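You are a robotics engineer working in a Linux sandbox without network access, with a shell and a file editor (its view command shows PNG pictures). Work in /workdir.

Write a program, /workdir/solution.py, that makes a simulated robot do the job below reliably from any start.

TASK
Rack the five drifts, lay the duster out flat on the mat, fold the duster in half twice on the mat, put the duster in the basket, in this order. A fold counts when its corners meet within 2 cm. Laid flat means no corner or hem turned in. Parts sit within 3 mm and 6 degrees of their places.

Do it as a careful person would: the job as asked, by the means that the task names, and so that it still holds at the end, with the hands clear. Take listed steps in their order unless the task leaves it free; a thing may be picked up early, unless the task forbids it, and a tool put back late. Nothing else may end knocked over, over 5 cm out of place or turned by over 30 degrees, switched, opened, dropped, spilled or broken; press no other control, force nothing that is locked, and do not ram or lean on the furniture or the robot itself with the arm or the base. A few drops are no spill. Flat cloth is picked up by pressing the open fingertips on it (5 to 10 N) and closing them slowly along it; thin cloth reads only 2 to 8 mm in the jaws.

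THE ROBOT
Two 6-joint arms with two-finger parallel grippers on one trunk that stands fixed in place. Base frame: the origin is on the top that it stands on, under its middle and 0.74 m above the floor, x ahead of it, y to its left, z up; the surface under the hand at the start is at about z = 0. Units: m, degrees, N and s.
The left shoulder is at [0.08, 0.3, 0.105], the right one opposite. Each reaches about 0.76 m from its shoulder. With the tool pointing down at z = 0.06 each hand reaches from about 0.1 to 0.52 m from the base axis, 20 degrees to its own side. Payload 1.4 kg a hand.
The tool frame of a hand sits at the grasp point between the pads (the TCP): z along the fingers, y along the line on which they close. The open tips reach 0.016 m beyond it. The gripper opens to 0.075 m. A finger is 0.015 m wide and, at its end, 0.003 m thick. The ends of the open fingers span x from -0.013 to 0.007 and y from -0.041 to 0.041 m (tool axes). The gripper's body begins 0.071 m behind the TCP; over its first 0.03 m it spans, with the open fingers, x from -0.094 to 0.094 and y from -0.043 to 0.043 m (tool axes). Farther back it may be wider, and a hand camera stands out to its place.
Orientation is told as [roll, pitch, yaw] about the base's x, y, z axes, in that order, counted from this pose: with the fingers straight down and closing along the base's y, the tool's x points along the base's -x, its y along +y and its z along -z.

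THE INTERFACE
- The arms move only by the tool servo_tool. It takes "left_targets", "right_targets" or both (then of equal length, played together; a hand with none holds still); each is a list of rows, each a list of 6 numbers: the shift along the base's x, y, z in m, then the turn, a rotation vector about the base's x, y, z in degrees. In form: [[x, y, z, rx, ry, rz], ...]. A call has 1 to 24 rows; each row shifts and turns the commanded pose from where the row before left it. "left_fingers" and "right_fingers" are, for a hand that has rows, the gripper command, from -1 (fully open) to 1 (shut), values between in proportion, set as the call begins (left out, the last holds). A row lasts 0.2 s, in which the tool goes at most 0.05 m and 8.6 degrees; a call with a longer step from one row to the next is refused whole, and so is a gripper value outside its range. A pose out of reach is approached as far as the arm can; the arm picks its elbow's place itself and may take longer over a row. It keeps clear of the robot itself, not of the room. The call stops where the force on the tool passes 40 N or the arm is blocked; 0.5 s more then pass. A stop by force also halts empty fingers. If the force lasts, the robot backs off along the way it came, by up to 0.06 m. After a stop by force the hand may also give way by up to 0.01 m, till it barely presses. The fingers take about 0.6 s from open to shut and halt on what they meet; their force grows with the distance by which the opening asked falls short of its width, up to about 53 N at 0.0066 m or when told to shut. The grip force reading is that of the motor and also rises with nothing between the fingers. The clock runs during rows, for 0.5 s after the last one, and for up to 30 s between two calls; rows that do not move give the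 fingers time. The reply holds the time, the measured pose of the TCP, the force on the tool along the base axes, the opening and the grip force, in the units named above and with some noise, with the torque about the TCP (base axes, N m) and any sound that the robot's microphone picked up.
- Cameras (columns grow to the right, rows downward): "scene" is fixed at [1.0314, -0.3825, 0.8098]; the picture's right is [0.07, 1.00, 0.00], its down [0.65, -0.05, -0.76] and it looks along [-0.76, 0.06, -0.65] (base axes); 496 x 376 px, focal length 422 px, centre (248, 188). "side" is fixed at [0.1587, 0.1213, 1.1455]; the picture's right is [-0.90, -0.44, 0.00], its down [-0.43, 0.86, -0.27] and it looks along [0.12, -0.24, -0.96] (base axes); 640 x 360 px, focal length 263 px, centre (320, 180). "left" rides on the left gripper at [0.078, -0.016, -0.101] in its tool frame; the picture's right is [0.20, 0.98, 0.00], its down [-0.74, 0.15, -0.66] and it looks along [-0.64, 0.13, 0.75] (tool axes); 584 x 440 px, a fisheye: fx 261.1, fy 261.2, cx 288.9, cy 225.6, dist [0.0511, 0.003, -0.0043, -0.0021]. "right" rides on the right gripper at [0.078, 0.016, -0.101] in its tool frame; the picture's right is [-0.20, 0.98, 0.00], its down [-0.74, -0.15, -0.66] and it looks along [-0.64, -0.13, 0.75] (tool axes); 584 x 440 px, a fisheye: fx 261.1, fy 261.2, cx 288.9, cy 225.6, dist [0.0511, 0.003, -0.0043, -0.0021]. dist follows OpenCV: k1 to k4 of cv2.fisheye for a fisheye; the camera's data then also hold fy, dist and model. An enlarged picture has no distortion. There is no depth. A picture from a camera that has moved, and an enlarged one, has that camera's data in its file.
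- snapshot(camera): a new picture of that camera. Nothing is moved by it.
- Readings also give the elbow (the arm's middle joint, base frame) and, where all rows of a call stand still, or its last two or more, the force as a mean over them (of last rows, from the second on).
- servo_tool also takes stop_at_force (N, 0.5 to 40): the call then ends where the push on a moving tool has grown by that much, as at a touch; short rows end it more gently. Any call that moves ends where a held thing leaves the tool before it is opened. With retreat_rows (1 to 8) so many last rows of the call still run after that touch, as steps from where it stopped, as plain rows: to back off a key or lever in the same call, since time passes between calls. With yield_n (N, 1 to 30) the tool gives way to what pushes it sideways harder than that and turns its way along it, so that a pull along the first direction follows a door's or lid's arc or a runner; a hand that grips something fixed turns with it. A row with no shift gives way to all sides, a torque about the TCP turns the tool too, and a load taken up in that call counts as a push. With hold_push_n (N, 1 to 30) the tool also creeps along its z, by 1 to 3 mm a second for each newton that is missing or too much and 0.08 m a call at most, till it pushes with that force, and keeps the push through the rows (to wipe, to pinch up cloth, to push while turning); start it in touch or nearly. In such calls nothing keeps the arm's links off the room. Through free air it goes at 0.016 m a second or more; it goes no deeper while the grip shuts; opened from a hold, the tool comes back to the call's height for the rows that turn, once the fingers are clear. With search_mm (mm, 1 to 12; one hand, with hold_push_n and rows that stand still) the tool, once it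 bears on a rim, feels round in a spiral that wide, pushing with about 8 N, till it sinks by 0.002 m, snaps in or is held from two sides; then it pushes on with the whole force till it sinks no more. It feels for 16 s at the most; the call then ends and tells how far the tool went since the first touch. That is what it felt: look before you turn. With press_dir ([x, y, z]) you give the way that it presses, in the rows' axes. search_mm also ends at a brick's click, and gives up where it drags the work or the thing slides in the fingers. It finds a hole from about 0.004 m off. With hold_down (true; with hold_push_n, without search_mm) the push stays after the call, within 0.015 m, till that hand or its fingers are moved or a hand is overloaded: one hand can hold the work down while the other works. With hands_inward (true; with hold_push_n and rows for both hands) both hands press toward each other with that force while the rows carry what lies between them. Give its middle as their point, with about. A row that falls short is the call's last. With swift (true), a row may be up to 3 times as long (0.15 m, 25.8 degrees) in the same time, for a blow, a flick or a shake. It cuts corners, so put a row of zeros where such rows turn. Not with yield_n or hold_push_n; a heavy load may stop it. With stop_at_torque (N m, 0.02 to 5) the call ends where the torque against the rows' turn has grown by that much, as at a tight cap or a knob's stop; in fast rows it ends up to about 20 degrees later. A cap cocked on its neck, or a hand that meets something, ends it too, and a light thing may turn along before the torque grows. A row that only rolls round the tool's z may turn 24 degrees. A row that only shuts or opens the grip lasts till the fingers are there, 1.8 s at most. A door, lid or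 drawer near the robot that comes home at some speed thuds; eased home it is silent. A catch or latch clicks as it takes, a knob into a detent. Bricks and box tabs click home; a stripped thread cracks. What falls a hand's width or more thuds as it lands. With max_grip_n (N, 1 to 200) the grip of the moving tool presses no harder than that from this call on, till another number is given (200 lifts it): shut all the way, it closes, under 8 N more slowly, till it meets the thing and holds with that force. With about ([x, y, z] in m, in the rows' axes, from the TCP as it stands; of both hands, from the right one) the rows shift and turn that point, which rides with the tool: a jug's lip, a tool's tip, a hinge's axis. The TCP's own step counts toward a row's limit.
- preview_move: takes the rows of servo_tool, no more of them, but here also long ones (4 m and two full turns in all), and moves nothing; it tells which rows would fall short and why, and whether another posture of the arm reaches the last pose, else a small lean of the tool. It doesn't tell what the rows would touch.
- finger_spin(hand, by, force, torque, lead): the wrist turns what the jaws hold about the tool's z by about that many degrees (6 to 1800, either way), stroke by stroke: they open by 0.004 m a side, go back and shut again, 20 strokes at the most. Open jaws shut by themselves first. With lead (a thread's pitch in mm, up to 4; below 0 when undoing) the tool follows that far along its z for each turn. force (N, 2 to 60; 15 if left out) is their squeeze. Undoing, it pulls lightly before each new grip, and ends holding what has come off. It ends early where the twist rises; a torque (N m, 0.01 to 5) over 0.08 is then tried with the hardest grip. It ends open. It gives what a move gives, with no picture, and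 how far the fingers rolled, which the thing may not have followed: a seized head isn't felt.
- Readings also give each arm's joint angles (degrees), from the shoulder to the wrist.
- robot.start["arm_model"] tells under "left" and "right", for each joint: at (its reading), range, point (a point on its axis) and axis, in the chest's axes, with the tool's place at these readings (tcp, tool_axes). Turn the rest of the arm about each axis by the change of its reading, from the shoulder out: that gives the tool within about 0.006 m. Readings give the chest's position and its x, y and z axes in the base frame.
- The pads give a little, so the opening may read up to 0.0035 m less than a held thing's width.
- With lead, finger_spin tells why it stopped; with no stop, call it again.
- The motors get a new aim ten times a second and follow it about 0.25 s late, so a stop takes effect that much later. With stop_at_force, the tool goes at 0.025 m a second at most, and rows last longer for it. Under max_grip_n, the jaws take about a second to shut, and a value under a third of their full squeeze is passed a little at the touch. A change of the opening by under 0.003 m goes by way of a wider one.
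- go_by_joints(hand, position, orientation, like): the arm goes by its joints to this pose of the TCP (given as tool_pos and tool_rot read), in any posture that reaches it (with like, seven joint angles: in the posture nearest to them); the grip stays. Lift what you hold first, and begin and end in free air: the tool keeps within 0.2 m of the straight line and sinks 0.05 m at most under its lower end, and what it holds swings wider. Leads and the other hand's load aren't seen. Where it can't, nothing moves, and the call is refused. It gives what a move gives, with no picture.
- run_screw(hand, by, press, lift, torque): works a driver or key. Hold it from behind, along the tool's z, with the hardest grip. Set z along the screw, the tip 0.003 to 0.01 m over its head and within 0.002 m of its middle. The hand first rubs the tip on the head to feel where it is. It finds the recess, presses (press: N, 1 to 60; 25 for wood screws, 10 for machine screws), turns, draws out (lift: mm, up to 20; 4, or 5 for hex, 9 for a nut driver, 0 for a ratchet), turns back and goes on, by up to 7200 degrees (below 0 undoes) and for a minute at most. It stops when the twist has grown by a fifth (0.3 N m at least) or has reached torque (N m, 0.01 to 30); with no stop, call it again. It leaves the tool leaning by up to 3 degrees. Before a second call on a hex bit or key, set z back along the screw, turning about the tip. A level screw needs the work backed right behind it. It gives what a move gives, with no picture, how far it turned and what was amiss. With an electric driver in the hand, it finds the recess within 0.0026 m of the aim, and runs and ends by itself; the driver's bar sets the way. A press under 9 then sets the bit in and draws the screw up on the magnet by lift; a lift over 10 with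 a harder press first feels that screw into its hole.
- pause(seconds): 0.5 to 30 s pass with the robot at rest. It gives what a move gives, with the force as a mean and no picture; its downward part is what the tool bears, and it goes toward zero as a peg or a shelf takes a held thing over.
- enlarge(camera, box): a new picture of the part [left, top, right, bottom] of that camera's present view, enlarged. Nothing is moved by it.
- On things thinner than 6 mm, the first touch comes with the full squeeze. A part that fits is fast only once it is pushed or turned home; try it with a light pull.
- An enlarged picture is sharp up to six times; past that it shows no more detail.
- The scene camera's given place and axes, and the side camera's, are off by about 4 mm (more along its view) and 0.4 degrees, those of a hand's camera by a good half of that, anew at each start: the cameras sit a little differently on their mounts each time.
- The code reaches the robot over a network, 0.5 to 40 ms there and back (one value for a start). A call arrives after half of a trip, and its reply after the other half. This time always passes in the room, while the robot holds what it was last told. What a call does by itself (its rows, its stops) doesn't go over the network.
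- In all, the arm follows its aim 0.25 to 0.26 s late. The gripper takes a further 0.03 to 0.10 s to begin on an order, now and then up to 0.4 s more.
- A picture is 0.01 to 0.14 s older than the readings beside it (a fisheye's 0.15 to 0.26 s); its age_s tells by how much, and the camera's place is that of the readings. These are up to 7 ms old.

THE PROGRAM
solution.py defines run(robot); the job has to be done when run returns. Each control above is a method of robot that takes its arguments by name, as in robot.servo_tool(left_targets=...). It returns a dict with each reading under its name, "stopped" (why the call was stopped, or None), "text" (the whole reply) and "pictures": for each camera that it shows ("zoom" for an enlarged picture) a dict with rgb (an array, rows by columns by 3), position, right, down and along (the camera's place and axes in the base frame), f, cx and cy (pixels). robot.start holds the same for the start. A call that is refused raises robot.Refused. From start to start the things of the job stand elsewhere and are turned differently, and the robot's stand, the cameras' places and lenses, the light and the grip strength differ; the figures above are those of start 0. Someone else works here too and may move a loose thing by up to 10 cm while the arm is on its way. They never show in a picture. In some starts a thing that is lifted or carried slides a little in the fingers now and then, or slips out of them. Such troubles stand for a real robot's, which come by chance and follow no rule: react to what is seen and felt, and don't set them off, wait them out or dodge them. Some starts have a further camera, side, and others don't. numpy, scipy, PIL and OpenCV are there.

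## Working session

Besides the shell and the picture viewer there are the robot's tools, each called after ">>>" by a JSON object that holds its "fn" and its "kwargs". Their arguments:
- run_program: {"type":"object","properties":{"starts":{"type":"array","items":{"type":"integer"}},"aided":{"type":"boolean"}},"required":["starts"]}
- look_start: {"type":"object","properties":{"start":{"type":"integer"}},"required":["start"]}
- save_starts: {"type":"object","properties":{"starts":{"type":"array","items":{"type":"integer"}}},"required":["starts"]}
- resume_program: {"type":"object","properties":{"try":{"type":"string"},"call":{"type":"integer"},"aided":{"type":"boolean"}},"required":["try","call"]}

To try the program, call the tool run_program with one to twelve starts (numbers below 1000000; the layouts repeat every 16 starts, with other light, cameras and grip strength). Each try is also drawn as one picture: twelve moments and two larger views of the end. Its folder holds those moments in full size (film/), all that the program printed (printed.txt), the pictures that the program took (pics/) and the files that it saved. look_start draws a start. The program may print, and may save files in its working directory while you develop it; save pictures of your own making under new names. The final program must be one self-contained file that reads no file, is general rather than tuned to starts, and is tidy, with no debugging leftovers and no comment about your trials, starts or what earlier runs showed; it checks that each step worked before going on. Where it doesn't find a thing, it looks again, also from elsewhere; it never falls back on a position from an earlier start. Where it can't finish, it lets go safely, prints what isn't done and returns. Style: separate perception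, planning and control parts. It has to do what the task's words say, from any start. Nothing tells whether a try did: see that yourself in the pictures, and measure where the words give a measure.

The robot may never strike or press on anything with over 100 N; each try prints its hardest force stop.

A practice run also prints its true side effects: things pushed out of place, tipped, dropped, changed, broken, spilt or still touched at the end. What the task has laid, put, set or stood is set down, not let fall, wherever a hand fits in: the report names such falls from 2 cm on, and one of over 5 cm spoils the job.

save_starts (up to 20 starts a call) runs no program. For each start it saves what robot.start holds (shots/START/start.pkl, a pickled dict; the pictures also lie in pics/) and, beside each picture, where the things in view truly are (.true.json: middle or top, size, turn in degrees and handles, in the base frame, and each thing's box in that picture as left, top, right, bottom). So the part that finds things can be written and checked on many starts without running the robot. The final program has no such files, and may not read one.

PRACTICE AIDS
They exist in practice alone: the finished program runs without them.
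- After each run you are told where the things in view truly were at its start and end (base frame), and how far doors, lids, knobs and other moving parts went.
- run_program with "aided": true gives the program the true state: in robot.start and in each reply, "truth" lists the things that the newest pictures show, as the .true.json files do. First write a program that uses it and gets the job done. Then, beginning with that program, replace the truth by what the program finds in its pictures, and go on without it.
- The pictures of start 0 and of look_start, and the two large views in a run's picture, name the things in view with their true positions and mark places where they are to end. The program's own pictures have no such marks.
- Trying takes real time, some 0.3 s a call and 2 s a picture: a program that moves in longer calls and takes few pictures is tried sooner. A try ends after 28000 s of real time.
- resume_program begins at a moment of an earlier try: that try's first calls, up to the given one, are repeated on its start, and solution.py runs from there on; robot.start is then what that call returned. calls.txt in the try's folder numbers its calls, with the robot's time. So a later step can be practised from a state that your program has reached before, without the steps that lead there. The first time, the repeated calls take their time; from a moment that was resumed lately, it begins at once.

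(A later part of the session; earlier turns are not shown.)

View /workdir/my/m.png

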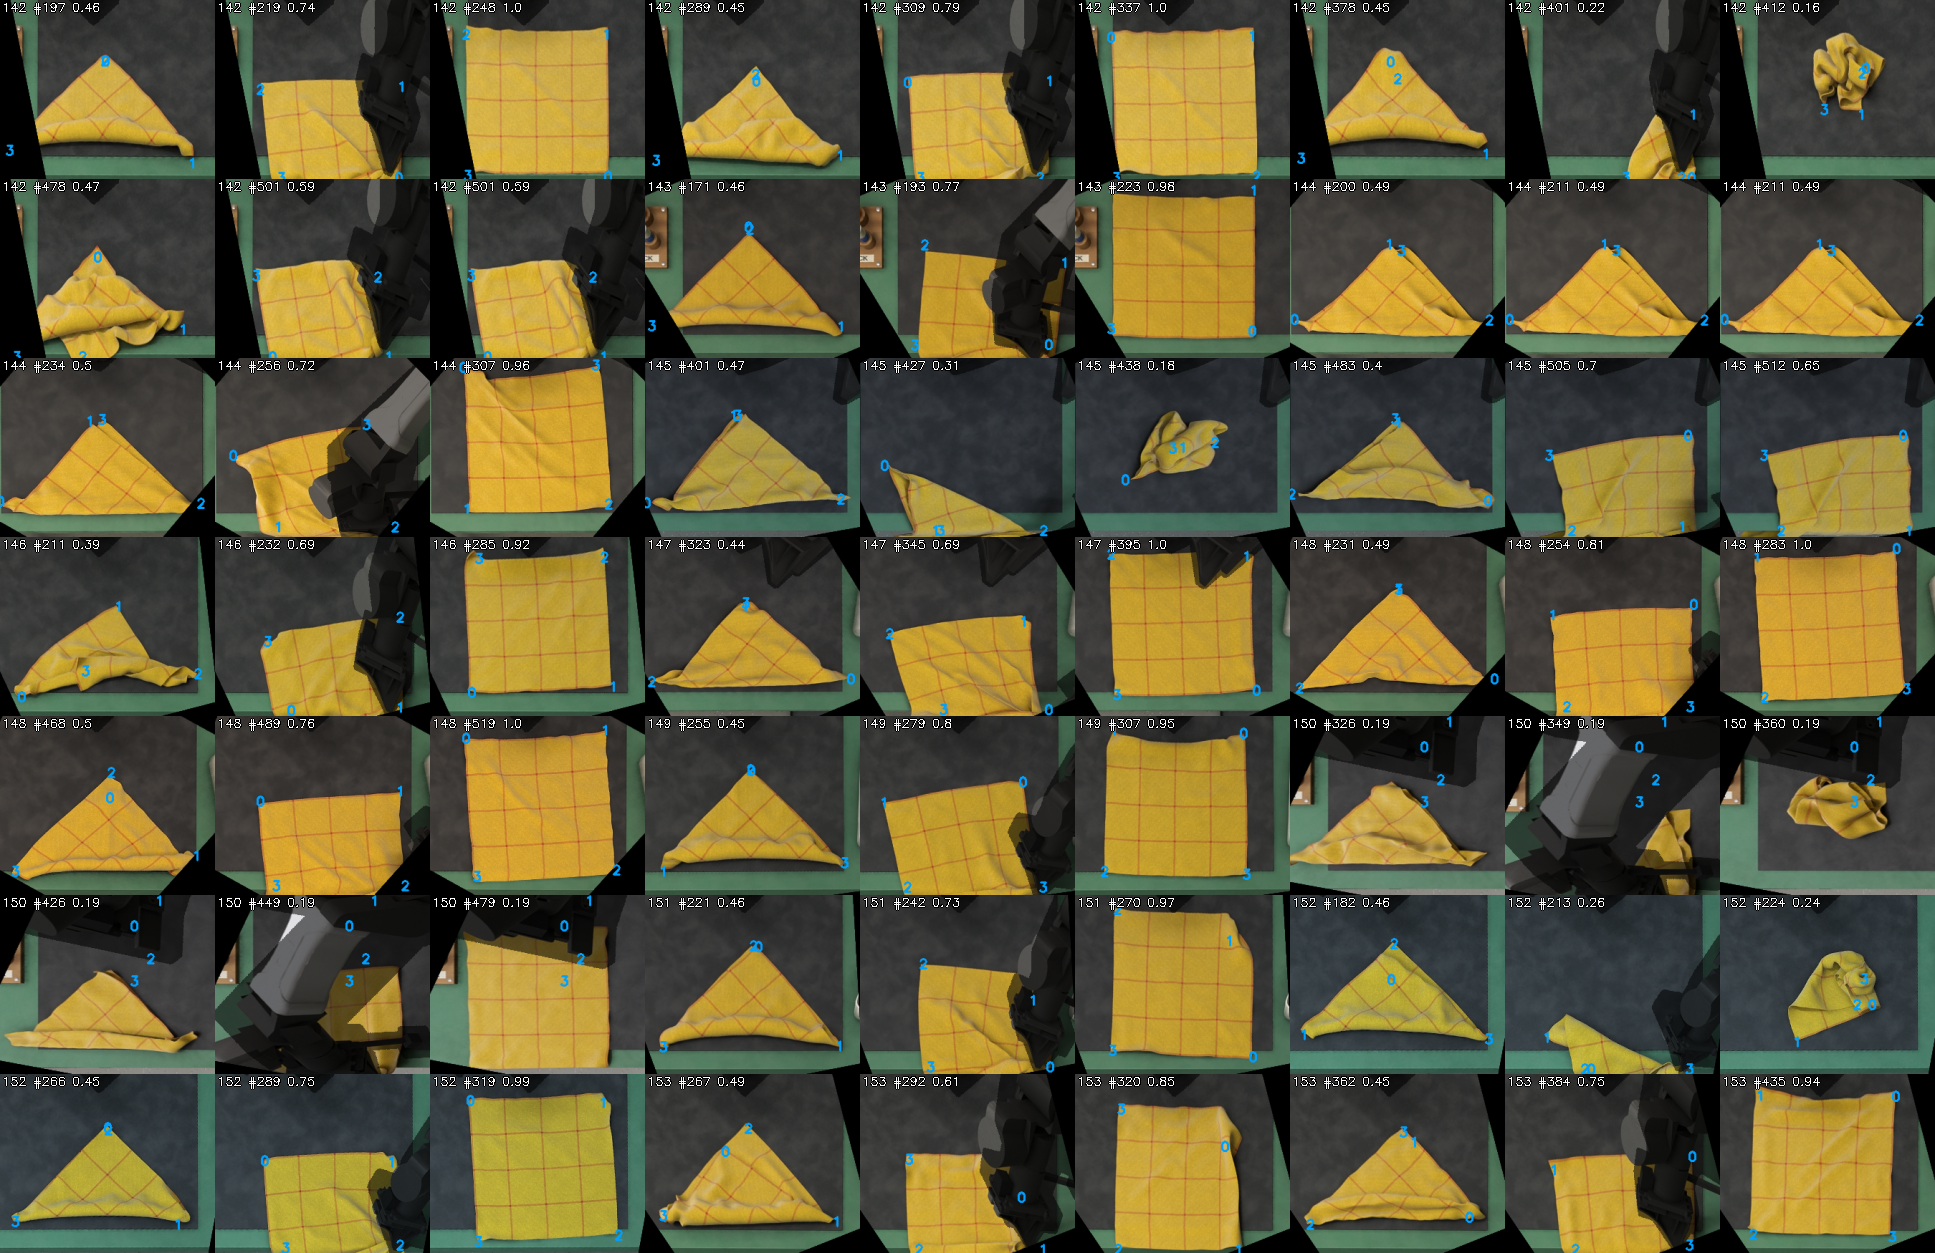

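```bash
cd /workdir && ls && wc -l src/*.py && cat src/82_duster.py
```

```text
__pycache__
dev.py
drags.py
exp
fake.py
folds
lint.py
mk
mont.py
my
pics
runs
seq.py
shots
show
shown
solution.py
src
start0
strokes.py
sub.py
var
   240 src/10_geometry.py
   154 src/20_views.py
   240 src/30_mat.py
   206 src/40_drifts.py
   214 src/45_duster.py
   136 src/60_paths.py
   105 src/62_drift_plans.py
   294 src/64_cloth_plans.py
   195 src/70_control.py
   162 src/80_racking.py
   294 src/82_duster.py
    21 src/90_run.py
  2261 total


# ======================================================================================
# The job: the duster
# ======================================================================================

PINCH_PUSH = {"hold_push_n": 8, "press_dir": [0, 0, -1]}
PAT_PUSH = {"hold_push_n": 6, "press_dir": [0, 0, -1]}
STROKE_STOOP = {RIGHT: 1.0, LEFT: 2.4}
WRIST_WINDUP = 0.017
FOUR_LAYERS = 0.0025
CARRY = 0.14
MOST_ATTEMPTS, MOST_MOVES, MOST_LAYINGS = 10, 60, 7


class Dusting:
    """Lays the duster flat on the mat, folds it twice and puts it in the basket."""

    def __init__(self, rig, mat, rack):
        self.rig, self.mat, self.rack = rig, mat, rack
        self.random = np.random.default_rng(0)
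        self.views, self.basket = [], None
        self.holding, self.history = set(), ["start"]

    def run(self):
        for _ in range(MOST_ATTEMPTS):
            try:
                self.fold_again(self.fold(self.flatten()))
                self.stow(self.take_up())
                return
            except Mishap as mishap:
                self.recover_from(mishap)
        raise GiveUp("the duster would not stay folded")

    def recover_from(self, mishap):
        print(f"The duster: {mishap}.")
        self.free_hands()

    # ---------------------------------------------------------------- looking

    def glance(self, level=CLOTH_LEVEL, reach=0.25):
        """The duster's outline as the cameras show it from where they are, or None."""
        middle = at_height(self.mat.frame.centre + [0.04, reach - 0.25], 0.0)
        self.views = [self.rig.look_closer(camera, middle, reach) for camera in self.rig.fixed]
        self.views += [self.rig.look(hand) for hand in HANDS if self.rig.pose(hand).at(TIP)[2] > 0.06]
        return find_duster(self.views, self.mat, self.rack, level)

    def outline(self, level=CLOTH_LEVEL):
        return need(self.glance(level), "it was lost from sight")

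    def survey(self, level=CLOTH_LEVEL):
        """Finds the basket and the duster's outline, with both hands out of the way."""
        rig = self.rig
        for left, right, reach in ((lookout(LEFT, self.mat), lookout(RIGHT, self.mat), 0.25),
                                   (overlooking(LEFT, 20), overlooking(RIGHT, 35), 0.42),
                                   (lookout(LEFT, self.mat), overlooking(RIGHT, -30), 0.42)):
            rig.withdraw({LEFT: left, RIGHT: right})
            outline = self.glance(level, reach)
            self.basket = find_basket(self.views + list(map(rig.look, rig.fixed)), self.mat)
            if self.basket and outline and outline.tips and (reach > 0.25 or self.mat.beyond(outline.middle) < 0):
                return outline
        raise GiveUp("the duster was not found" if self.basket else "the basket was not found")

    def check_unmoved(self, outline):
        view = self.rig.look_closer(next(iter(self.rig.fixed)), at_height(outline.middle, 0.0), 0.28)
        need(not has_moved(self.views[0], view, self.mat), "it is not where it was")

    # ---------------------------------------------------------------- handling

    def holds(self, hand):
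        return 0.0004 < self.rig.opening(hand) < 0.02

    def hover_over(self, poses, opening):
        need(self.rig.travel({hand: within_reach(hand, pose.moved(0.045 * UP)) for hand, pose in poses.items()}, opening), "the way was blocked")
        for hand in poses:
            self.rig.look(hand)

    def touch_down(self, poses, opening=None):
        self.rig.line(shifted(poses, 0.015 * UP), opening=opening)
        self.rig.settle(shifted(poses, 0.013 * UP), within=0.003, tries=2)
        need(self.rig.line(shifted(poses, -0.004 * UP), speed=CREEP, free=False), "the hand did not get down to it")

    def shut_on_cloth(self, hands):
        """Presses the open fingertips down and shuts them along the cloth."""
        self.rig.hold(hands, rows=5, **PINCH_PUSH)
        self.rig.hold(hands, rows=6, opening=0.0, **PINCH_PUSH)
        self.holding.update(hands)
        self.lift(hands, 0.025, opening=0.0)

    def lift(self, hands, height, opening=None):
        goals = {hand: self.rig.pose(hand).moved(height * UP) for hand in hands}
        self.rig.line(goals, opening=opening)
        self.rig.settle(goals, within=0.012, tries=2)

    def centre_on_line(self, poses):
        """Sets the open fingertips down anew until a line of the check runs midway between them."""
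        rig = self.rig
        for _ in range(4):
            offsets = {hand: line_offset(rig.look_closer(hand, rig.pose(hand).at(TIP), 0.05), rig.pose(hand), rig.opening(hand))
                       for hand in poses}
            poses = {hand: pose.moved(offsets[hand] * pose.axes[:, 1]) for hand, pose in poses.items() if abs(offsets[hand]) > 0.002}
            if not poses:
                return
            self.touch_down(poses)

    def pinch(self, grips, outline, on_line=False):
        """Takes hold of the cloth; a hand that misses tries once more, a little farther in."""
        self.hover_over({hand: grip.pose for hand, grip in grips.items()}, JAW_SPAN)
        self.check_unmoved(outline)
        for deeper in (0.0, 0.007):
            poses = {hand: grip.pose.moved(at_height(deeper * grip.tip.inward, 0.0)) for hand, grip in grips.items()}
            self.touch_down(poses, {hand: grips[hand].opening + deeper for hand in poses})
            if on_line:
                self.centre_on_line(poses)
            self.shut_on_cloth(poses)
            grips = {hand: grip for hand, grip in grips.items() if not self.holds(hand)}
            if not grips:
                return
        raise Mishap("the fingers missed it")

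    def carry(self, *stretches):
        for stations in stretches:
            need(self.rig.line(*stations, speed=CARRY, opening=0.0), "the move was cut short")
            need(all(map(self.holds, self.holding)), "it slipped out of the fingers")

    def release(self, hands, opening=0.05):
        """Opens the fingers just above the cloth and draws them back."""
        rig = self.rig
        poses = {hand: rig.pose(hand) for hand in hands}
        rig.hold(poses, rows=2, opening={hand: min(opening, 0.016 / (abs(pose.axes[2, 1]) + 1e-3)) for hand, pose in poses.items()})
        back = {hand: pose.moved(0.01 * UP - 0.025 * pose.axes[:, 2]) for hand, pose in poses.items()}
        rig.line(back, shifted(back, 0.03 * UP), speed=2 * CREEP)
        self.holding -= set(poses)

    def free_hands(self):
        """Lowers whatever the hands still hold onto the mat and opens them."""
        rig = self.rig
        self.holding = set(filter(self.holds, self.holding))
        tips = {hand: rig.pose(hand).at(TIP) for hand in self.holding}
        if not tips:
            return
        middle = np.mean(list(tips.values()), axis=0)
        if middle[2] > 0.07 or middle[0] > self.mat.table_rim - 0.05:
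            for hand in set(HANDS) - self.holding:
                rig.travel({hand: lookout(hand, self.mat)}, opening=JAW_SPAN)
            above = shifted({hand: rig.pose(hand) for hand in tips}, max(0.12 - middle[2], 0.0) * UP)
            rig.line(above, shifted(above, at_height(flat_place(self.mat) + [-0.01, 0.05] - middle[:2], 0.15 * (middle[2] < 0.12))))
        for z, speed in ((0.05, SLOW), (0.025, CREEP)):
            rig.line({hand: set_lower(hand, rig.pose(hand), z) for hand in tips}, speed=speed)
        self.release(tips)

    def touch(self, spots):
        poses = pressing({hand: at_height(spot, CLOTH_LEVEL) for hand, spot in spots.items()}, self.rig.poses())
        self.hover_over(poses, 0.01)
        self.touch_down(poses)

    def pat(self, hand, spot):
        """Flattens what a pinch has raised."""
        self.touch({hand: spot})
        self.rig.hold([hand], rows=6, **PAT_PUSH)
        self.lift([hand], 0.05)

    def bear_down(self, paths):
        """Leads the hands along their paths, a little below the height at which their fingertips have come to rest."""
        levels = {hand: self.rig.pose(hand).at(TIP)[2] for hand in paths}
        paths = {hand: [stooping(hand, pose.moved((levels[hand] - pose.at(TIP)[2]) * UP), STROKE_STOOP[hand]) for pose in path]
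                 for hand, path in paths.items()}
        need(self.rig.move(paths, 2 * CREEP, free=False, onward=True), "the stroke was cut short")
        return {hand: path[-1] for hand, path in paths.items()}

    def stroke(self, starts, ends):
        """Presses shut fingertips on the cloth and draws it along the mat, each hand from its start to its end.

        The soft wrists lag behind; they catch up as the fingers are slowly taken off.
        """
        rig = self.rig
        self.touch(starts)
        goals = pressing({hand: rig.pose(hand).at(TIP) + at_height(ends[hand] - starts[hand], 0.0) for hand in starts}, rig.poses())
        paths = steered({hand: [rig.pose(hand)] * 2 + straight(hand, rig.pose(hand), goal, count=9) for hand, goal in goals.items()}, rig.poses())
        for first, last in ((0, 1), (1, 4), (4, 7), (7, 10)):
            told = self.bear_down({hand: path[first:last + 1] for hand, path in paths.items()})
        rig.move({hand: [pose, stooping(hand, pose.moved(0.005 * UP), -2 * STROKE_STOOP[hand])] for hand, pose in told.items()},
                 CREEP / 5, free=False, onward=True)
        self.lift(starts, 0.05)

    def scoop(self, outline):
        """Takes all the layers at the near creases: one finger stays put and pins them, the other turns them up against it."""
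        rig, pose = self.rig, scooping(outline)
        inward = -unit(pose.axes[:2, 1])
        self.hover_over({RIGHT: pose}, JAW_SPAN)
        self.check_unmoved(outline)
        self.touch_down({RIGHT: pose}, SCOOP_OPENING)
        pin = pose.at(TIP)[:2] @ inward + SCOOP_OPENING / 2 + 0.003
        rig.hold([RIGHT], rows=5, **PINCH_PUSH)
        rig.hold([RIGHT], rows=2, shift=WRIST_WINDUP * inward, **PINCH_PUSH)
        for opening in np.linspace(SCOOP_OPENING, 0.029, 5)[1:]:
            lag = pin - opening / 2 - rig.pose(RIGHT).at(TIP)[:2] @ inward
            rig.hold([RIGHT], opening=opening, shift=np.clip(lag, 0.003, 0.012) * inward, **PINCH_PUSH)
        self.shut_on_cloth([RIGHT])
        need(self.holds(RIGHT) and rig.opening(RIGHT) > FOUR_LAYERS, "the fingers missed some of its layers")

    # ---------------------------------------------------------------- the steps

    def let_hang(self):
        """Lets the held hem fall open over the table's rim, provided that enough lies on the table to bear it."""
        self.release([RIGHT])
        self.rig.travel({RIGHT: lookout(RIGHT, self.mat)}, opening=JAW_SPAN)
        outline = self.glance()
        need(outline and outline.area * np.mean(outline.cells[:, 0] < self.mat.table_rim - 0.12) > 0.11, "too little of it lies on the table")
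        self.release([LEFT])

    def flatten(self):
        """Moves the duster until it lies flat on the mat. Returns its outline."""
        history, passed_over = self.history, np.full(2, np.inf)
        for _ in range(MOST_MOVES):
            outline = self.survey()
            stroke = next_stroke(outline, history, self.mat)
            if not stroke and is_spread(outline) and self.mat.beyond(outline.rim).max() < 0.03:
                return outline
            try:
                if stroke:
                    history.append("back")
                    self.stroke(*stroke)
                    continue
                tip = tip_to_unfold(outline, history, self.mat) or tip_to_draw(outline, passed_over, self.mat, self.basket, self.random)
                move = next_laying(outline, history, self.mat) or drawing_out(tip, self.mat)
                history.append(move.kind)
                passed_over = move.grips[min(move.grips)].spot
                self.pinch(move.grips, outline)
                self.carry(*move.stretches)
                passed_over = self.rig.pose(min(move.grips)).at(TIP)[:2]
                if passed_over[0] > self.mat.table_rim:
                    self.let_hang()
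                else:
                    self.release(move.grips)
            except Mishap as mishap:
                self.recover_from(mishap)
        raise GiveUp("the duster would not lie flat")

    def fold(self, flat):
        """Folds the flat duster in half; the right hand keeps its hold on the crease. Returns the left open corner."""
        move = need(first_fold(flat, self.mat), "its middle was not found")
        self.history.append(move.kind)
        self.pinch(move.grips, flat, on_line=True)
        self.carry(*move.stretches)
        self.release([LEFT])
        self.rig.withdraw({LEFT: lookout(LEFT, self.mat)})
        ends = open_corners(self.outline())
        need(ends and all(length(shift) < 0.01 for _, shift in ends), "the first fold is not true")
        upper, shift = ends[1]
        return upper.point + shift / 2

    def fold_again(self, corner):
        """Turns the right half over onto the left one, again and again until their corners meet."""
        self.history.append("second fold")
        correction = np.zeros(2)
        for rise in [TURNING_OVER] + [TURNING_BACK] * (MOST_LAYINGS - 1):
            for stations in second_fold(rise, corner, correction):
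                self.carry(stations)
                self.rig.look(RIGHT)
                self.rig.settle(stations[-1], within=0.004, tries=1)
            outline = self.outline(FOLDED_LEVEL)
            miss = overshoot(outline, corner)
            if length(miss) < 0.008 and is_quartered(outline, 45):
                break
            correction -= np.clip(0.6 * miss, -0.012, 0.012)
        self.release([RIGHT], 0.02)
        self.pat(RIGHT, corner - 0.018)

    def take_up(self):
        """Makes sure that the duster is folded true and takes hold of it. Returns its open corner."""
        for _ in range(3):
            outline = self.survey(FOLDED_LEVEL)
            need(is_quartered(outline, 45), "the second fold is not true")
            try:
                self.scoop(outline)
                return outline.outermost(45)
            except Mishap as mishap:
                self.recover_from(mishap)
        raise Mishap("it could not be picked up folded")

    def stow(self, corner):
        """Tows the folded duster, whose open corner is given, into the basket and makes sure that it is still folded."""
        rig = self.rig
        rig.withdraw({LEFT: overlooking(LEFT, 45)})
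        basket = need(find_basket(list(map(rig.look, (*rig.fixed, LEFT))), self.mat), "the basket was lost from sight")
        stations, corner = stowing(rig.pose(RIGHT), corner, basket)
        self.carry(stations)
        self.release([RIGHT], 0.025)
        rig.withdraw({RIGHT: lookout(RIGHT, self.mat)})
        views = (rig.look_closer(camera, at_height(basket.frame.centre, 0.0), 0.17) for camera in (*rig.fixed, RIGHT))
        outlines = filter(None, (find_duster([view], self.mat, self.rack, FOLDED_LEVEL) for view in views))
        need(any(is_quartered(outline, bearing(corner - outline.middle)) and basket.beyond(outline.rim).max() < 0.005 for outline in outlines),
             "it does not lie folded in the basket")
```

```bash
cd /workdir && cat src/64_cloth_plans.py
```

```text
# ======================================================================================
# Planning: how to hold and lay the duster
# ======================================================================================

LOOKOUT = {RIGHT: [-47, -40, 112, 79, 74, 105], LEFT: [43, 0, 70, 65, 57, 58]}
STROKE_YAW = {RIGHT: 30.0, LEFT: -10.0}
RELEASE_HEIGHT = 0.012
STROKE_MARGIN, STROKE_SPREAD, STROKE_LAG = 0.038, 0.004, {RIGHT: 0.017, LEFT: 0.028}
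FOOT_SPARE = 0.145
# For the point midway between the hands: x and y from the flat duster's place, z, and the fingers' forward lean.
COURSES = {
    "diagonal": [(-0.115, -0.01, 0.28, 0), (-0.1, -0.01, 0.22, 0), (-0.02, -0.01, 0.15, 0), (0.095, -0.01, 0.05, 0), (0.13, -0.01, RELEASE_HEIGHT, 0)],
    "edge": [(-0.07, -0.005, 0.335, 0), (-0.052, -0.005, 0.28, 0), (0.055, 0.0, 0.21, 0), (0.185, 0.015, 0.07, 0), (0.222, 0.02, 0.03, 0)],
    "hem": [(-0.07, -0.005, 0.295, 0), (-0.052, -0.005, 0.265, 0), (0.05, 0.0, 0.195, 0), (0.18, 0.015, 0.07, 0), (0.214, 0.02, 0.03, 0)],
    "fold": [(0.18, 0.0, 0.19, 0), (0.177, 0.0, 0.155, 0), (0.12, 0.0, 0.122, 10), (0.07, 0.0, 0.085, 20), (0.005, 0.0, 0.04, 30),
             (-0.022, 0.0, RELEASE_HEIGHT, 30)],
}
FOLD_LEAD, FOLD_DEPTH, FOLD_OPENING = {RIGHT: -0.0035, LEFT: -0.001}, {RIGHT: 0.004, LEFT: 0.014}, 0.046
# For the right fingertips in the second fold: x and y from the left open corner, z, their yaw, their lean and its bearing.
TURNING_OVER = [(-0.11, -0.25, 0.09, -53, 0, 0), (-0.06, -0.215, 0.135, -25, 10, 0)]
TURNING_BACK = [(-0.095, -0.06, 0.075, 65, 25, 60), (-0.05, -0.11, 0.13, 30, 15, 30)]
OVERHEAD = [(-0.025, -0.163, 0.153, 5, 15, 0), (-0.012, -0.11, 0.16, 22, 15, 20), (-0.015, -0.06, 0.155, 24, 15, 30)]
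LANDING = [(-0.017, -0.046, 0.132, 24, 15, 30)]
LOWERING = [(-0.06, -0.042, 0.115, 48, 20, 50), (-0.1, -0.04, 0.078, 70, 25, 60), (-0.124, -0.031, 0.018, 90, 30, 30)]
SCOOP_OPENING, SCOOP_DEPTH = 0.068, 0.058


def lookout(hand, mat):
    """A pose from which the hand's camera overlooks the mat."""
    aside = mat.frame.centre[1] - FOOT[RIGHT][1] + 0.02 if hand == LEFT else 0.0
    return tool_pose(hand, LOOKOUT[hand]).moved(np.array([0.0, aside, 0.0]))


def flat_place(mat):
    """Where the duster is to lie flat: at the mat's far edge, ahead of the right arm's foot."""
    play = (mat.size - DUSTER_SIDE) / 2 - [0.0, 0.002]
    return np.clip(FOOT[RIGHT] + [1.0, 0.02], mat.frame.centre - play, mat.frame.centre + play)


class Grip(NamedTuple):
    """How a hand pinches the cloth at a tip of its outline."""
    tip: Tip
    pose: Pose
    opening: float
    cost: float

    @property
    def yaw(self):
        return bearing(self.pose.axes[:, 1]) - 90

    @property
    def spot(self):
        return self.pose.at(TIP)[:2]


def grip_at(hand, tip, other, aim):
    """The best pinch at a tip: where the arm can, and always at a straight side, the jaws close along the rim.

    `other` is the other hand's pose; `aim` is the yaw that suits the move to come.
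    """
    off, lean, _ = box_points(range(0, 360, 10 if tip.cover < 0.5 else 180), range(-20, 41, 5), (0,)).T
    yaw, askew = bearing(tip.inward) + off, np.abs(wrap(off, 180)) / 90
    spots = tip.point + column(0.022 + 0.009 * askew) * tip.inward
    options = Pose.placing(TIP, at_height(spots, CLOTH_LEVEL + 0.0001 * np.abs(lean)), attitude(yaw, lean))
    cost = (30 * (hardship(hand, options) + hardship(hand, options.moved(0.03 * UP)) + crowding({hand: options, OTHER[hand]: other}))
            + 70 * askew + 0.7 * np.abs(lean) + 0.1 * sideways(hand, options) + 0.3 * np.abs(wrap(yaw - aim)))
    best = cost.argmin()
    return Grip(tip, options.item(best), 0.055 + 0.017 * askew[best], cost[best])


def grips_at(tips, mat, aims):
    """The best pinches of both hands at once, each at its tip."""
    pairs = []
    for first, second in (HANDS, HANDS[::-1]):
        grip = grip_at(first, tips[first], lookout(second, mat).moved(UP), aims[first])
        pairs.append({first: grip, second: grip_at(second, tips[second], grip.pose, aims[second])})
    return min(pairs, key=cost_of)


def cost_of(grips):
    return sum(grip.cost for grip in grips.values())


def holding_at(hand, xy, z, yaw, lean=0.0, towards=0.0):
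    return holding_pose(hand, at_height(xy, z), leaning(lean, towards) @ attitude(yaw))


def set_lower(hand, pose, z):
    """The pose that has the fingertips no higher than z, and the hand upright enough to keep off the table."""
    lean = np.degrees(np.arccos(np.clip(-pose.axes[2, 2], -1, 1)))
    return holding_pose(hand, np.minimum(pose.at(TIP), [np.inf, np.inf, z]), leaning(min(30 - lean, 0), bearing(pose.axes[:, 2])) @ pose.axes)


class Move(NamedTuple):
    """A way to move the duster: pinches, then stretches of stations, each a pose for every hand that holds."""
    kind: str
    grips: dict
    stretches: list


def tip_to_unfold(outline, history, mat):
    """The upper layer's corner, if the duster has just been folded twice and lies on the mat or in the basket; or None."""
    crossing = history[-1] == "second fold" and outline.crossing_near(outline.middle, outline.yaw() - 90 * (mat.beyond(outline.middle) > 0))
    return crossing.corner.deeper(0.025) if crossing else None


def tip_to_draw(outline, passed_over, mat, basket, random):
    """The tip that is most likely a corner and can be pinched, unless it is near the point to be passed over."""
    def doubt(tip):
        hindered = (max(0.16 - length(tip.point - FOOT[RIGHT]), 0.0) + max(tip.point[0] - mat.table_rim + 0.03, 0.0)
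                    + max(0.045 - abs(basket.beyond(tip.point + 0.022 * tip.inward)), 0.0))
        return (tip.cover - 0.5 * length(tip.point - outline.middle) + 0.02 * random.normal()
                + 0.3 * (length(tip.point - passed_over) < 0.08) + 10 * hindered)

    return min([*outline.tips, Tip(outline.middle, unit(FOOT[RIGHT] - outline.middle))], key=doubt)


def drawing_out(tip, mat):
    """The move that hangs the duster from one tip and trails it across the mat, which draws out the opposite corner."""
    start, end = mat.frame.centre + [0.15, -0.33], mat.frame.centre + [0.01, 0.17]
    yaw = max(bearing(start - end), arm_bearing(RIGHT, end) - 100)
    grip = grip_at(RIGHT, tip, lookout(LEFT, mat), bearing(tip.inward))
    above = (grip.spot + mat.frame.centre + [0.15, -0.1]) / 2
    up = [(above, 0.25, (wrap(grip.yaw) + yaw) / 2), (start + [0.0, 0.1], 0.42, yaw), (start, 0.45, yaw)]
    down = [(start + share * (end - start), z, yaw) for share, z in ((0.08, 0.37), (0.45, 0.16), (0.85, 0.04), (1.0, RELEASE_HEIGHT))]
    return Move("tip", {RIGHT: grip}, [[{RIGHT: holding_at(RIGHT, *station)} for station in way] for way in (up, down)])


def swivel_for(left, right):
    """The turn that brings two points side by side before the robot."""
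    return wrap(90 - bearing(left - right))


def laying(kind, grips, span, place):
    """The move that hangs the duster between both hands and trails it onto the mat along the course of its kind."""
    left, right = grips[LEFT].spot, grips[RIGHT].spot
    swivel, middle, apart = swivel_for(left, right), (left + right) / 2, length(left - right)

    def station(centre, z, lean=0.0, share=1.0):
        half = heading(90 - (1 - share) * swivel) * min(span, apart + share * (span - apart)) / 2
        return {hand: holding_at(hand, centre - MIRROR[hand] * half, z, grip.yaw + share * swivel, lean) for hand, grip in grips.items()}

    top, *rest = np.array(COURSES[kind]) + np.append(place, [0, 0])
    up = [station(middle + share * (top[:2] - middle), rise * top[2], 0.0, share) for share, rise in ((0.2, 0.45), (0.6, 0.85), (1.0, 1.0))]
    return Move(kind, grips, [up, [station(point[:2], *point[2:]) for point in rest]])


def best_grips(pairs, mat):
    """The best pinches at one of these pairs of tips, each given as left, right and an extra cost; or None."""
    options = []
    for left, right, extra in pairs:
        swivel = swivel_for(left.point, right.point)
        if abs(swivel) < 70 and max(left.point[0], right.point[0]) < mat.table_rim - 0.01:
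            grips = grips_at({LEFT: left, RIGHT: right}, mat, {LEFT: -60 - swivel, RIGHT: -30 - swivel})
            if cost_of(grips) < 250:
                options.append((cost_of(grips) + extra, grips))
    return min(options, key=lambda option: option[0], default=(0, None))[1]


def span_of(grips):
    return length(grips[LEFT].spot - grips[RIGHT].spot)


def laying_by_diagonal(outline, mat):
    """The move that lays the duster as a triangle, held by two opposite corners, or None."""
    grips = best_grips([(left, right, 0) for left, right in itertools.permutations(outline.tips, 2)
                        if length(left.point - right.point) > 0.365 and max(left.cover, right.cover) < 0.36], mat)
    return grips and laying("diagonal", grips, min(span_of(grips) + 0.015, 0.385), flat_place(mat))


def laying_by_edge(outline, mat):
    """The move that opens a triangle, held by one of its ends and by the upper layer at its apex, or None."""
    apex, pairs = outline.tip_towards(180), []
    crossing = outline.corner_crossing(apex.point, bearing(-apex.inward))
    for end in outline.tips if crossing else []:
        bend, misfit = outline.bend_between(apex, end), length(apex.point - end.point) - DUSTER_SIDE
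        if -0.07 < misfit < 0.025 and end.cover < 0.36 and bend < 0.03:
            held_hem, side_hem = sorted(-crossing.ways, key=lambda way: way @ (apex.point - end.point))
            pair = Tip(crossing.corner.point + 0.045 * side_hem, held_hem).deeper(0.005), end
            pairs.append((*sorted(pair, key=lambda tip: -tip.point[1]), 4000 * bend + 2000 * abs(misfit)))
    grips = best_grips(pairs, mat)
    return grips and laying("edge", grips, min(span_of(grips) + 0.01, 0.265), flat_place(mat))


def laying_by_hem(outline, mat):
    """The move that lays an open duster anew, held at both sides just behind its far hem, or None."""
    left, right = outline.tip_towards(45).point, outline.tip_towards(-45).point
    along = unit(left - right)

    def side_tip(corner, inward):
        behind = corner + (0.04 + max(corner[0] - mat.table_rim + 0.04, 0.0)) * across(along)
        return Tip(outline.nearest_inside(behind, 0.02) - 0.02 * inward, inward)

    grips = best_grips([(side_tip(left, -along), side_tip(right, along), 0)], mat) if 0.22 < length(left - right) < 0.34 else None
    return grips and laying("hem", grips, min(span_of(grips) + 0.035, 0.272), flat_place(mat))


def since(history, *kinds):
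    """The moves that came after the last one of these kinds."""
    return list(itertools.takewhile(lambda kind: kind not in kinds, reversed(history)))


def next_laying(outline, history, mat):
    """The move with both hands that opens the duster further after moves of these kinds, or None.

    Laying it anew by its hem is worth while as long as it gets more open each time.
    """
    least_area = [0.6, 0.85, 0.93, 0.97, 0.97, np.inf][since(history, "tip", "diagonal", "fold").count("hem")]
    if history[-1] == "fold" or outline.area > least_area and np.mean(outline.rim[:, 0] > mat.table_rim - 0.005) < 0.15:
        return laying_by_hem(outline, mat)
    if history[-1] == "diagonal":
        return laying_by_edge(outline, mat)
    return laying_by_diagonal(outline, mat)


def next_stroke(outline, history, mat):
    """The stroke for a duster that has been laid open beyond the mat's edge, unless it would be too short to move it; or None."""
    if since(history, "edge", "hem") not in ([], ["back"], ["back", "back"]) or outline.area < 0.4 or mat.beyond(outline.rim).max() < 0.016:
        return None
    starts, ends = drawing_back(outline, mat)
    return (starts, ends) if any(length(ends[hand] - starts[hand]) > STROKE_LAG[hand] + 0.02 for hand in HANDS) else None


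def pressing(spots, resting):
    """The poses in which these hands press their shut fingertips on the cloth, each at its spot."""
    paths = steered({hand: [holding_pose(hand, spot, attitude(STROKE_YAW[hand]))] for hand, spot in spots.items()}, resting)
    return {hand: path[0] for hand, path in paths.items()}


def drawing_back(outline, mat):
    """Where the hands press on a duster that lies too far out, and where they draw it, which it follows with some lag.

    They keep away from a corner that is turned in and from the right arm's foot, and draw the hem taut between them.
    """
    frame = Frame(outline.middle, outline.yaw())
    low, high = np.percentile(frame.to_local(outline.rim), [5, 95], axis=0)
    frame.centre = frame.to_base([low[0] + DUSTER_SIDE / 2, (low[1] + high[1]) / 2])
    starts, ends = {}, {}
    for hand in HANDS:
        side = np.array([0.0, -MIRROR[hand]])
        missing = length(outline.rim - frame.to_base(DUSTER_SIDE / 2 * (side - [1.0, 0.0]))).min()
        starts[hand] = outline.nearest_inside(frame.to_base([STROKE_MARGIN - DUSTER_SIDE / 2, 0.0] + np.clip(0.155 - 1.5 * missing, 0.07, 0.135) * side), 0.02)
        ends[hand] = flat_place(mat) + frame.to_local(starts[hand]) + STROKE_SPREAD * side - [STROKE_LAG[hand], 0.0]
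    ahead, aside = ends[RIGHT] - FOOT[RIGHT]
    short = max(np.sqrt(max(FOOT_SPARE ** 2 - aside ** 2, 0.0)) - ahead, 0.0)
    return starts, {hand: end + [short, 0.0] for hand, end in ends.items()}


def first_fold(outline, mat):
    """The move that lifts a flat duster by the middles of two sides and lays the hanging halves on each other, or None."""
    frame, tips = Frame(outline.middle, outline.yaw()), {}
    for hand in HANDS:
        crossing = outline.crossing_near(frame.to_base([0.0, -MIRROR[hand] * CHECK]), frame.yaw)
        if crossing is None:
            return None
        start, outward = crossing.point + FOLD_LEAD[hand] * crossing.ways[0], -MIRROR[hand] * crossing.ways[1]
        tips[hand] = Tip(start + outline.extent(start, outward) * outward, -outward).deeper(FOLD_DEPTH[hand])
    grips = {hand: grip._replace(opening=FOLD_OPENING) for hand, grip in grips_at(tips, mat, {LEFT: -90, RIGHT: -90}).items()}
    return laying("fold", grips, span_of(grips) + 0.003, flat_place(mat))


def second_fold(rise, corner, correction):
    """Stretches that turn the right half over like a page, until it hangs above the left open corner, and lay it down from there.

    The correction sets how far the half is drawn back, and how far to the side its corners land.
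    """
    return [[{RIGHT: holding_at(RIGHT, corner + [x, y] + correction * [1.0, min(z / 0.13, 1.0)], z, *turn)} for x, y, z, *turn in way]
            for way in (rise + OVERHEAD, LANDING, LOWERING)]


def scooping(outline):
    """The pose in which one right fingertip stands on the mat before the near creases, and the other on the folded duster."""
    yaw = outline.yaw()
    within = Frame(outline.middle, yaw).to_base([0.0, 0.015])
    spot = within - (outline.extent(within, -heading(yaw)) - SCOOP_DEPTH + SCOOP_OPENING / 2) * heading(yaw)
    return within_reach(RIGHT, Pose.placing(TIP, at_height(spot, CLOTH_LEVEL), leaning(4.5, yaw) @ attitude(yaw + 90)))


def stowing(pose, corner, basket):
    """Stations that tow the folded duster, held at this pose, into the basket, and where its open corner then lies.

    The hand keeps low, where the layers stay together, and turns so that the open corner trails behind it.
    """
    start, entry = pose.at(TIP)[:2], Frame(basket.frame.centre, 75 + wrap(basket.frame.yaw + 15, 90))
    marks = [start, start + 0.1 * heading(125), entry.to_base([-0.09, -0.09]), entry.to_base([0.028, -0.008])]
    trailing, yaw = length(start - corner), bearing(pose.axes[:, 1]) - 90 - bearing(start - corner)
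    stations = []
    for point in BPoly(np.array(marks)[:, None], [0, 1])(np.linspace(0, 1, 13)[1:]):
        corner = point + trailing * unit(corner - point)
        z = min(np.interp(basket.beyond(point), [-0.01, 0.12], [0.1, 0.03]), 0.018 + 1.3 * length(point - marks[-1]))
        stations.append({RIGHT: holding_at(RIGHT, point, z, yaw + bearing(point - corner))})
    return stations, corner
```

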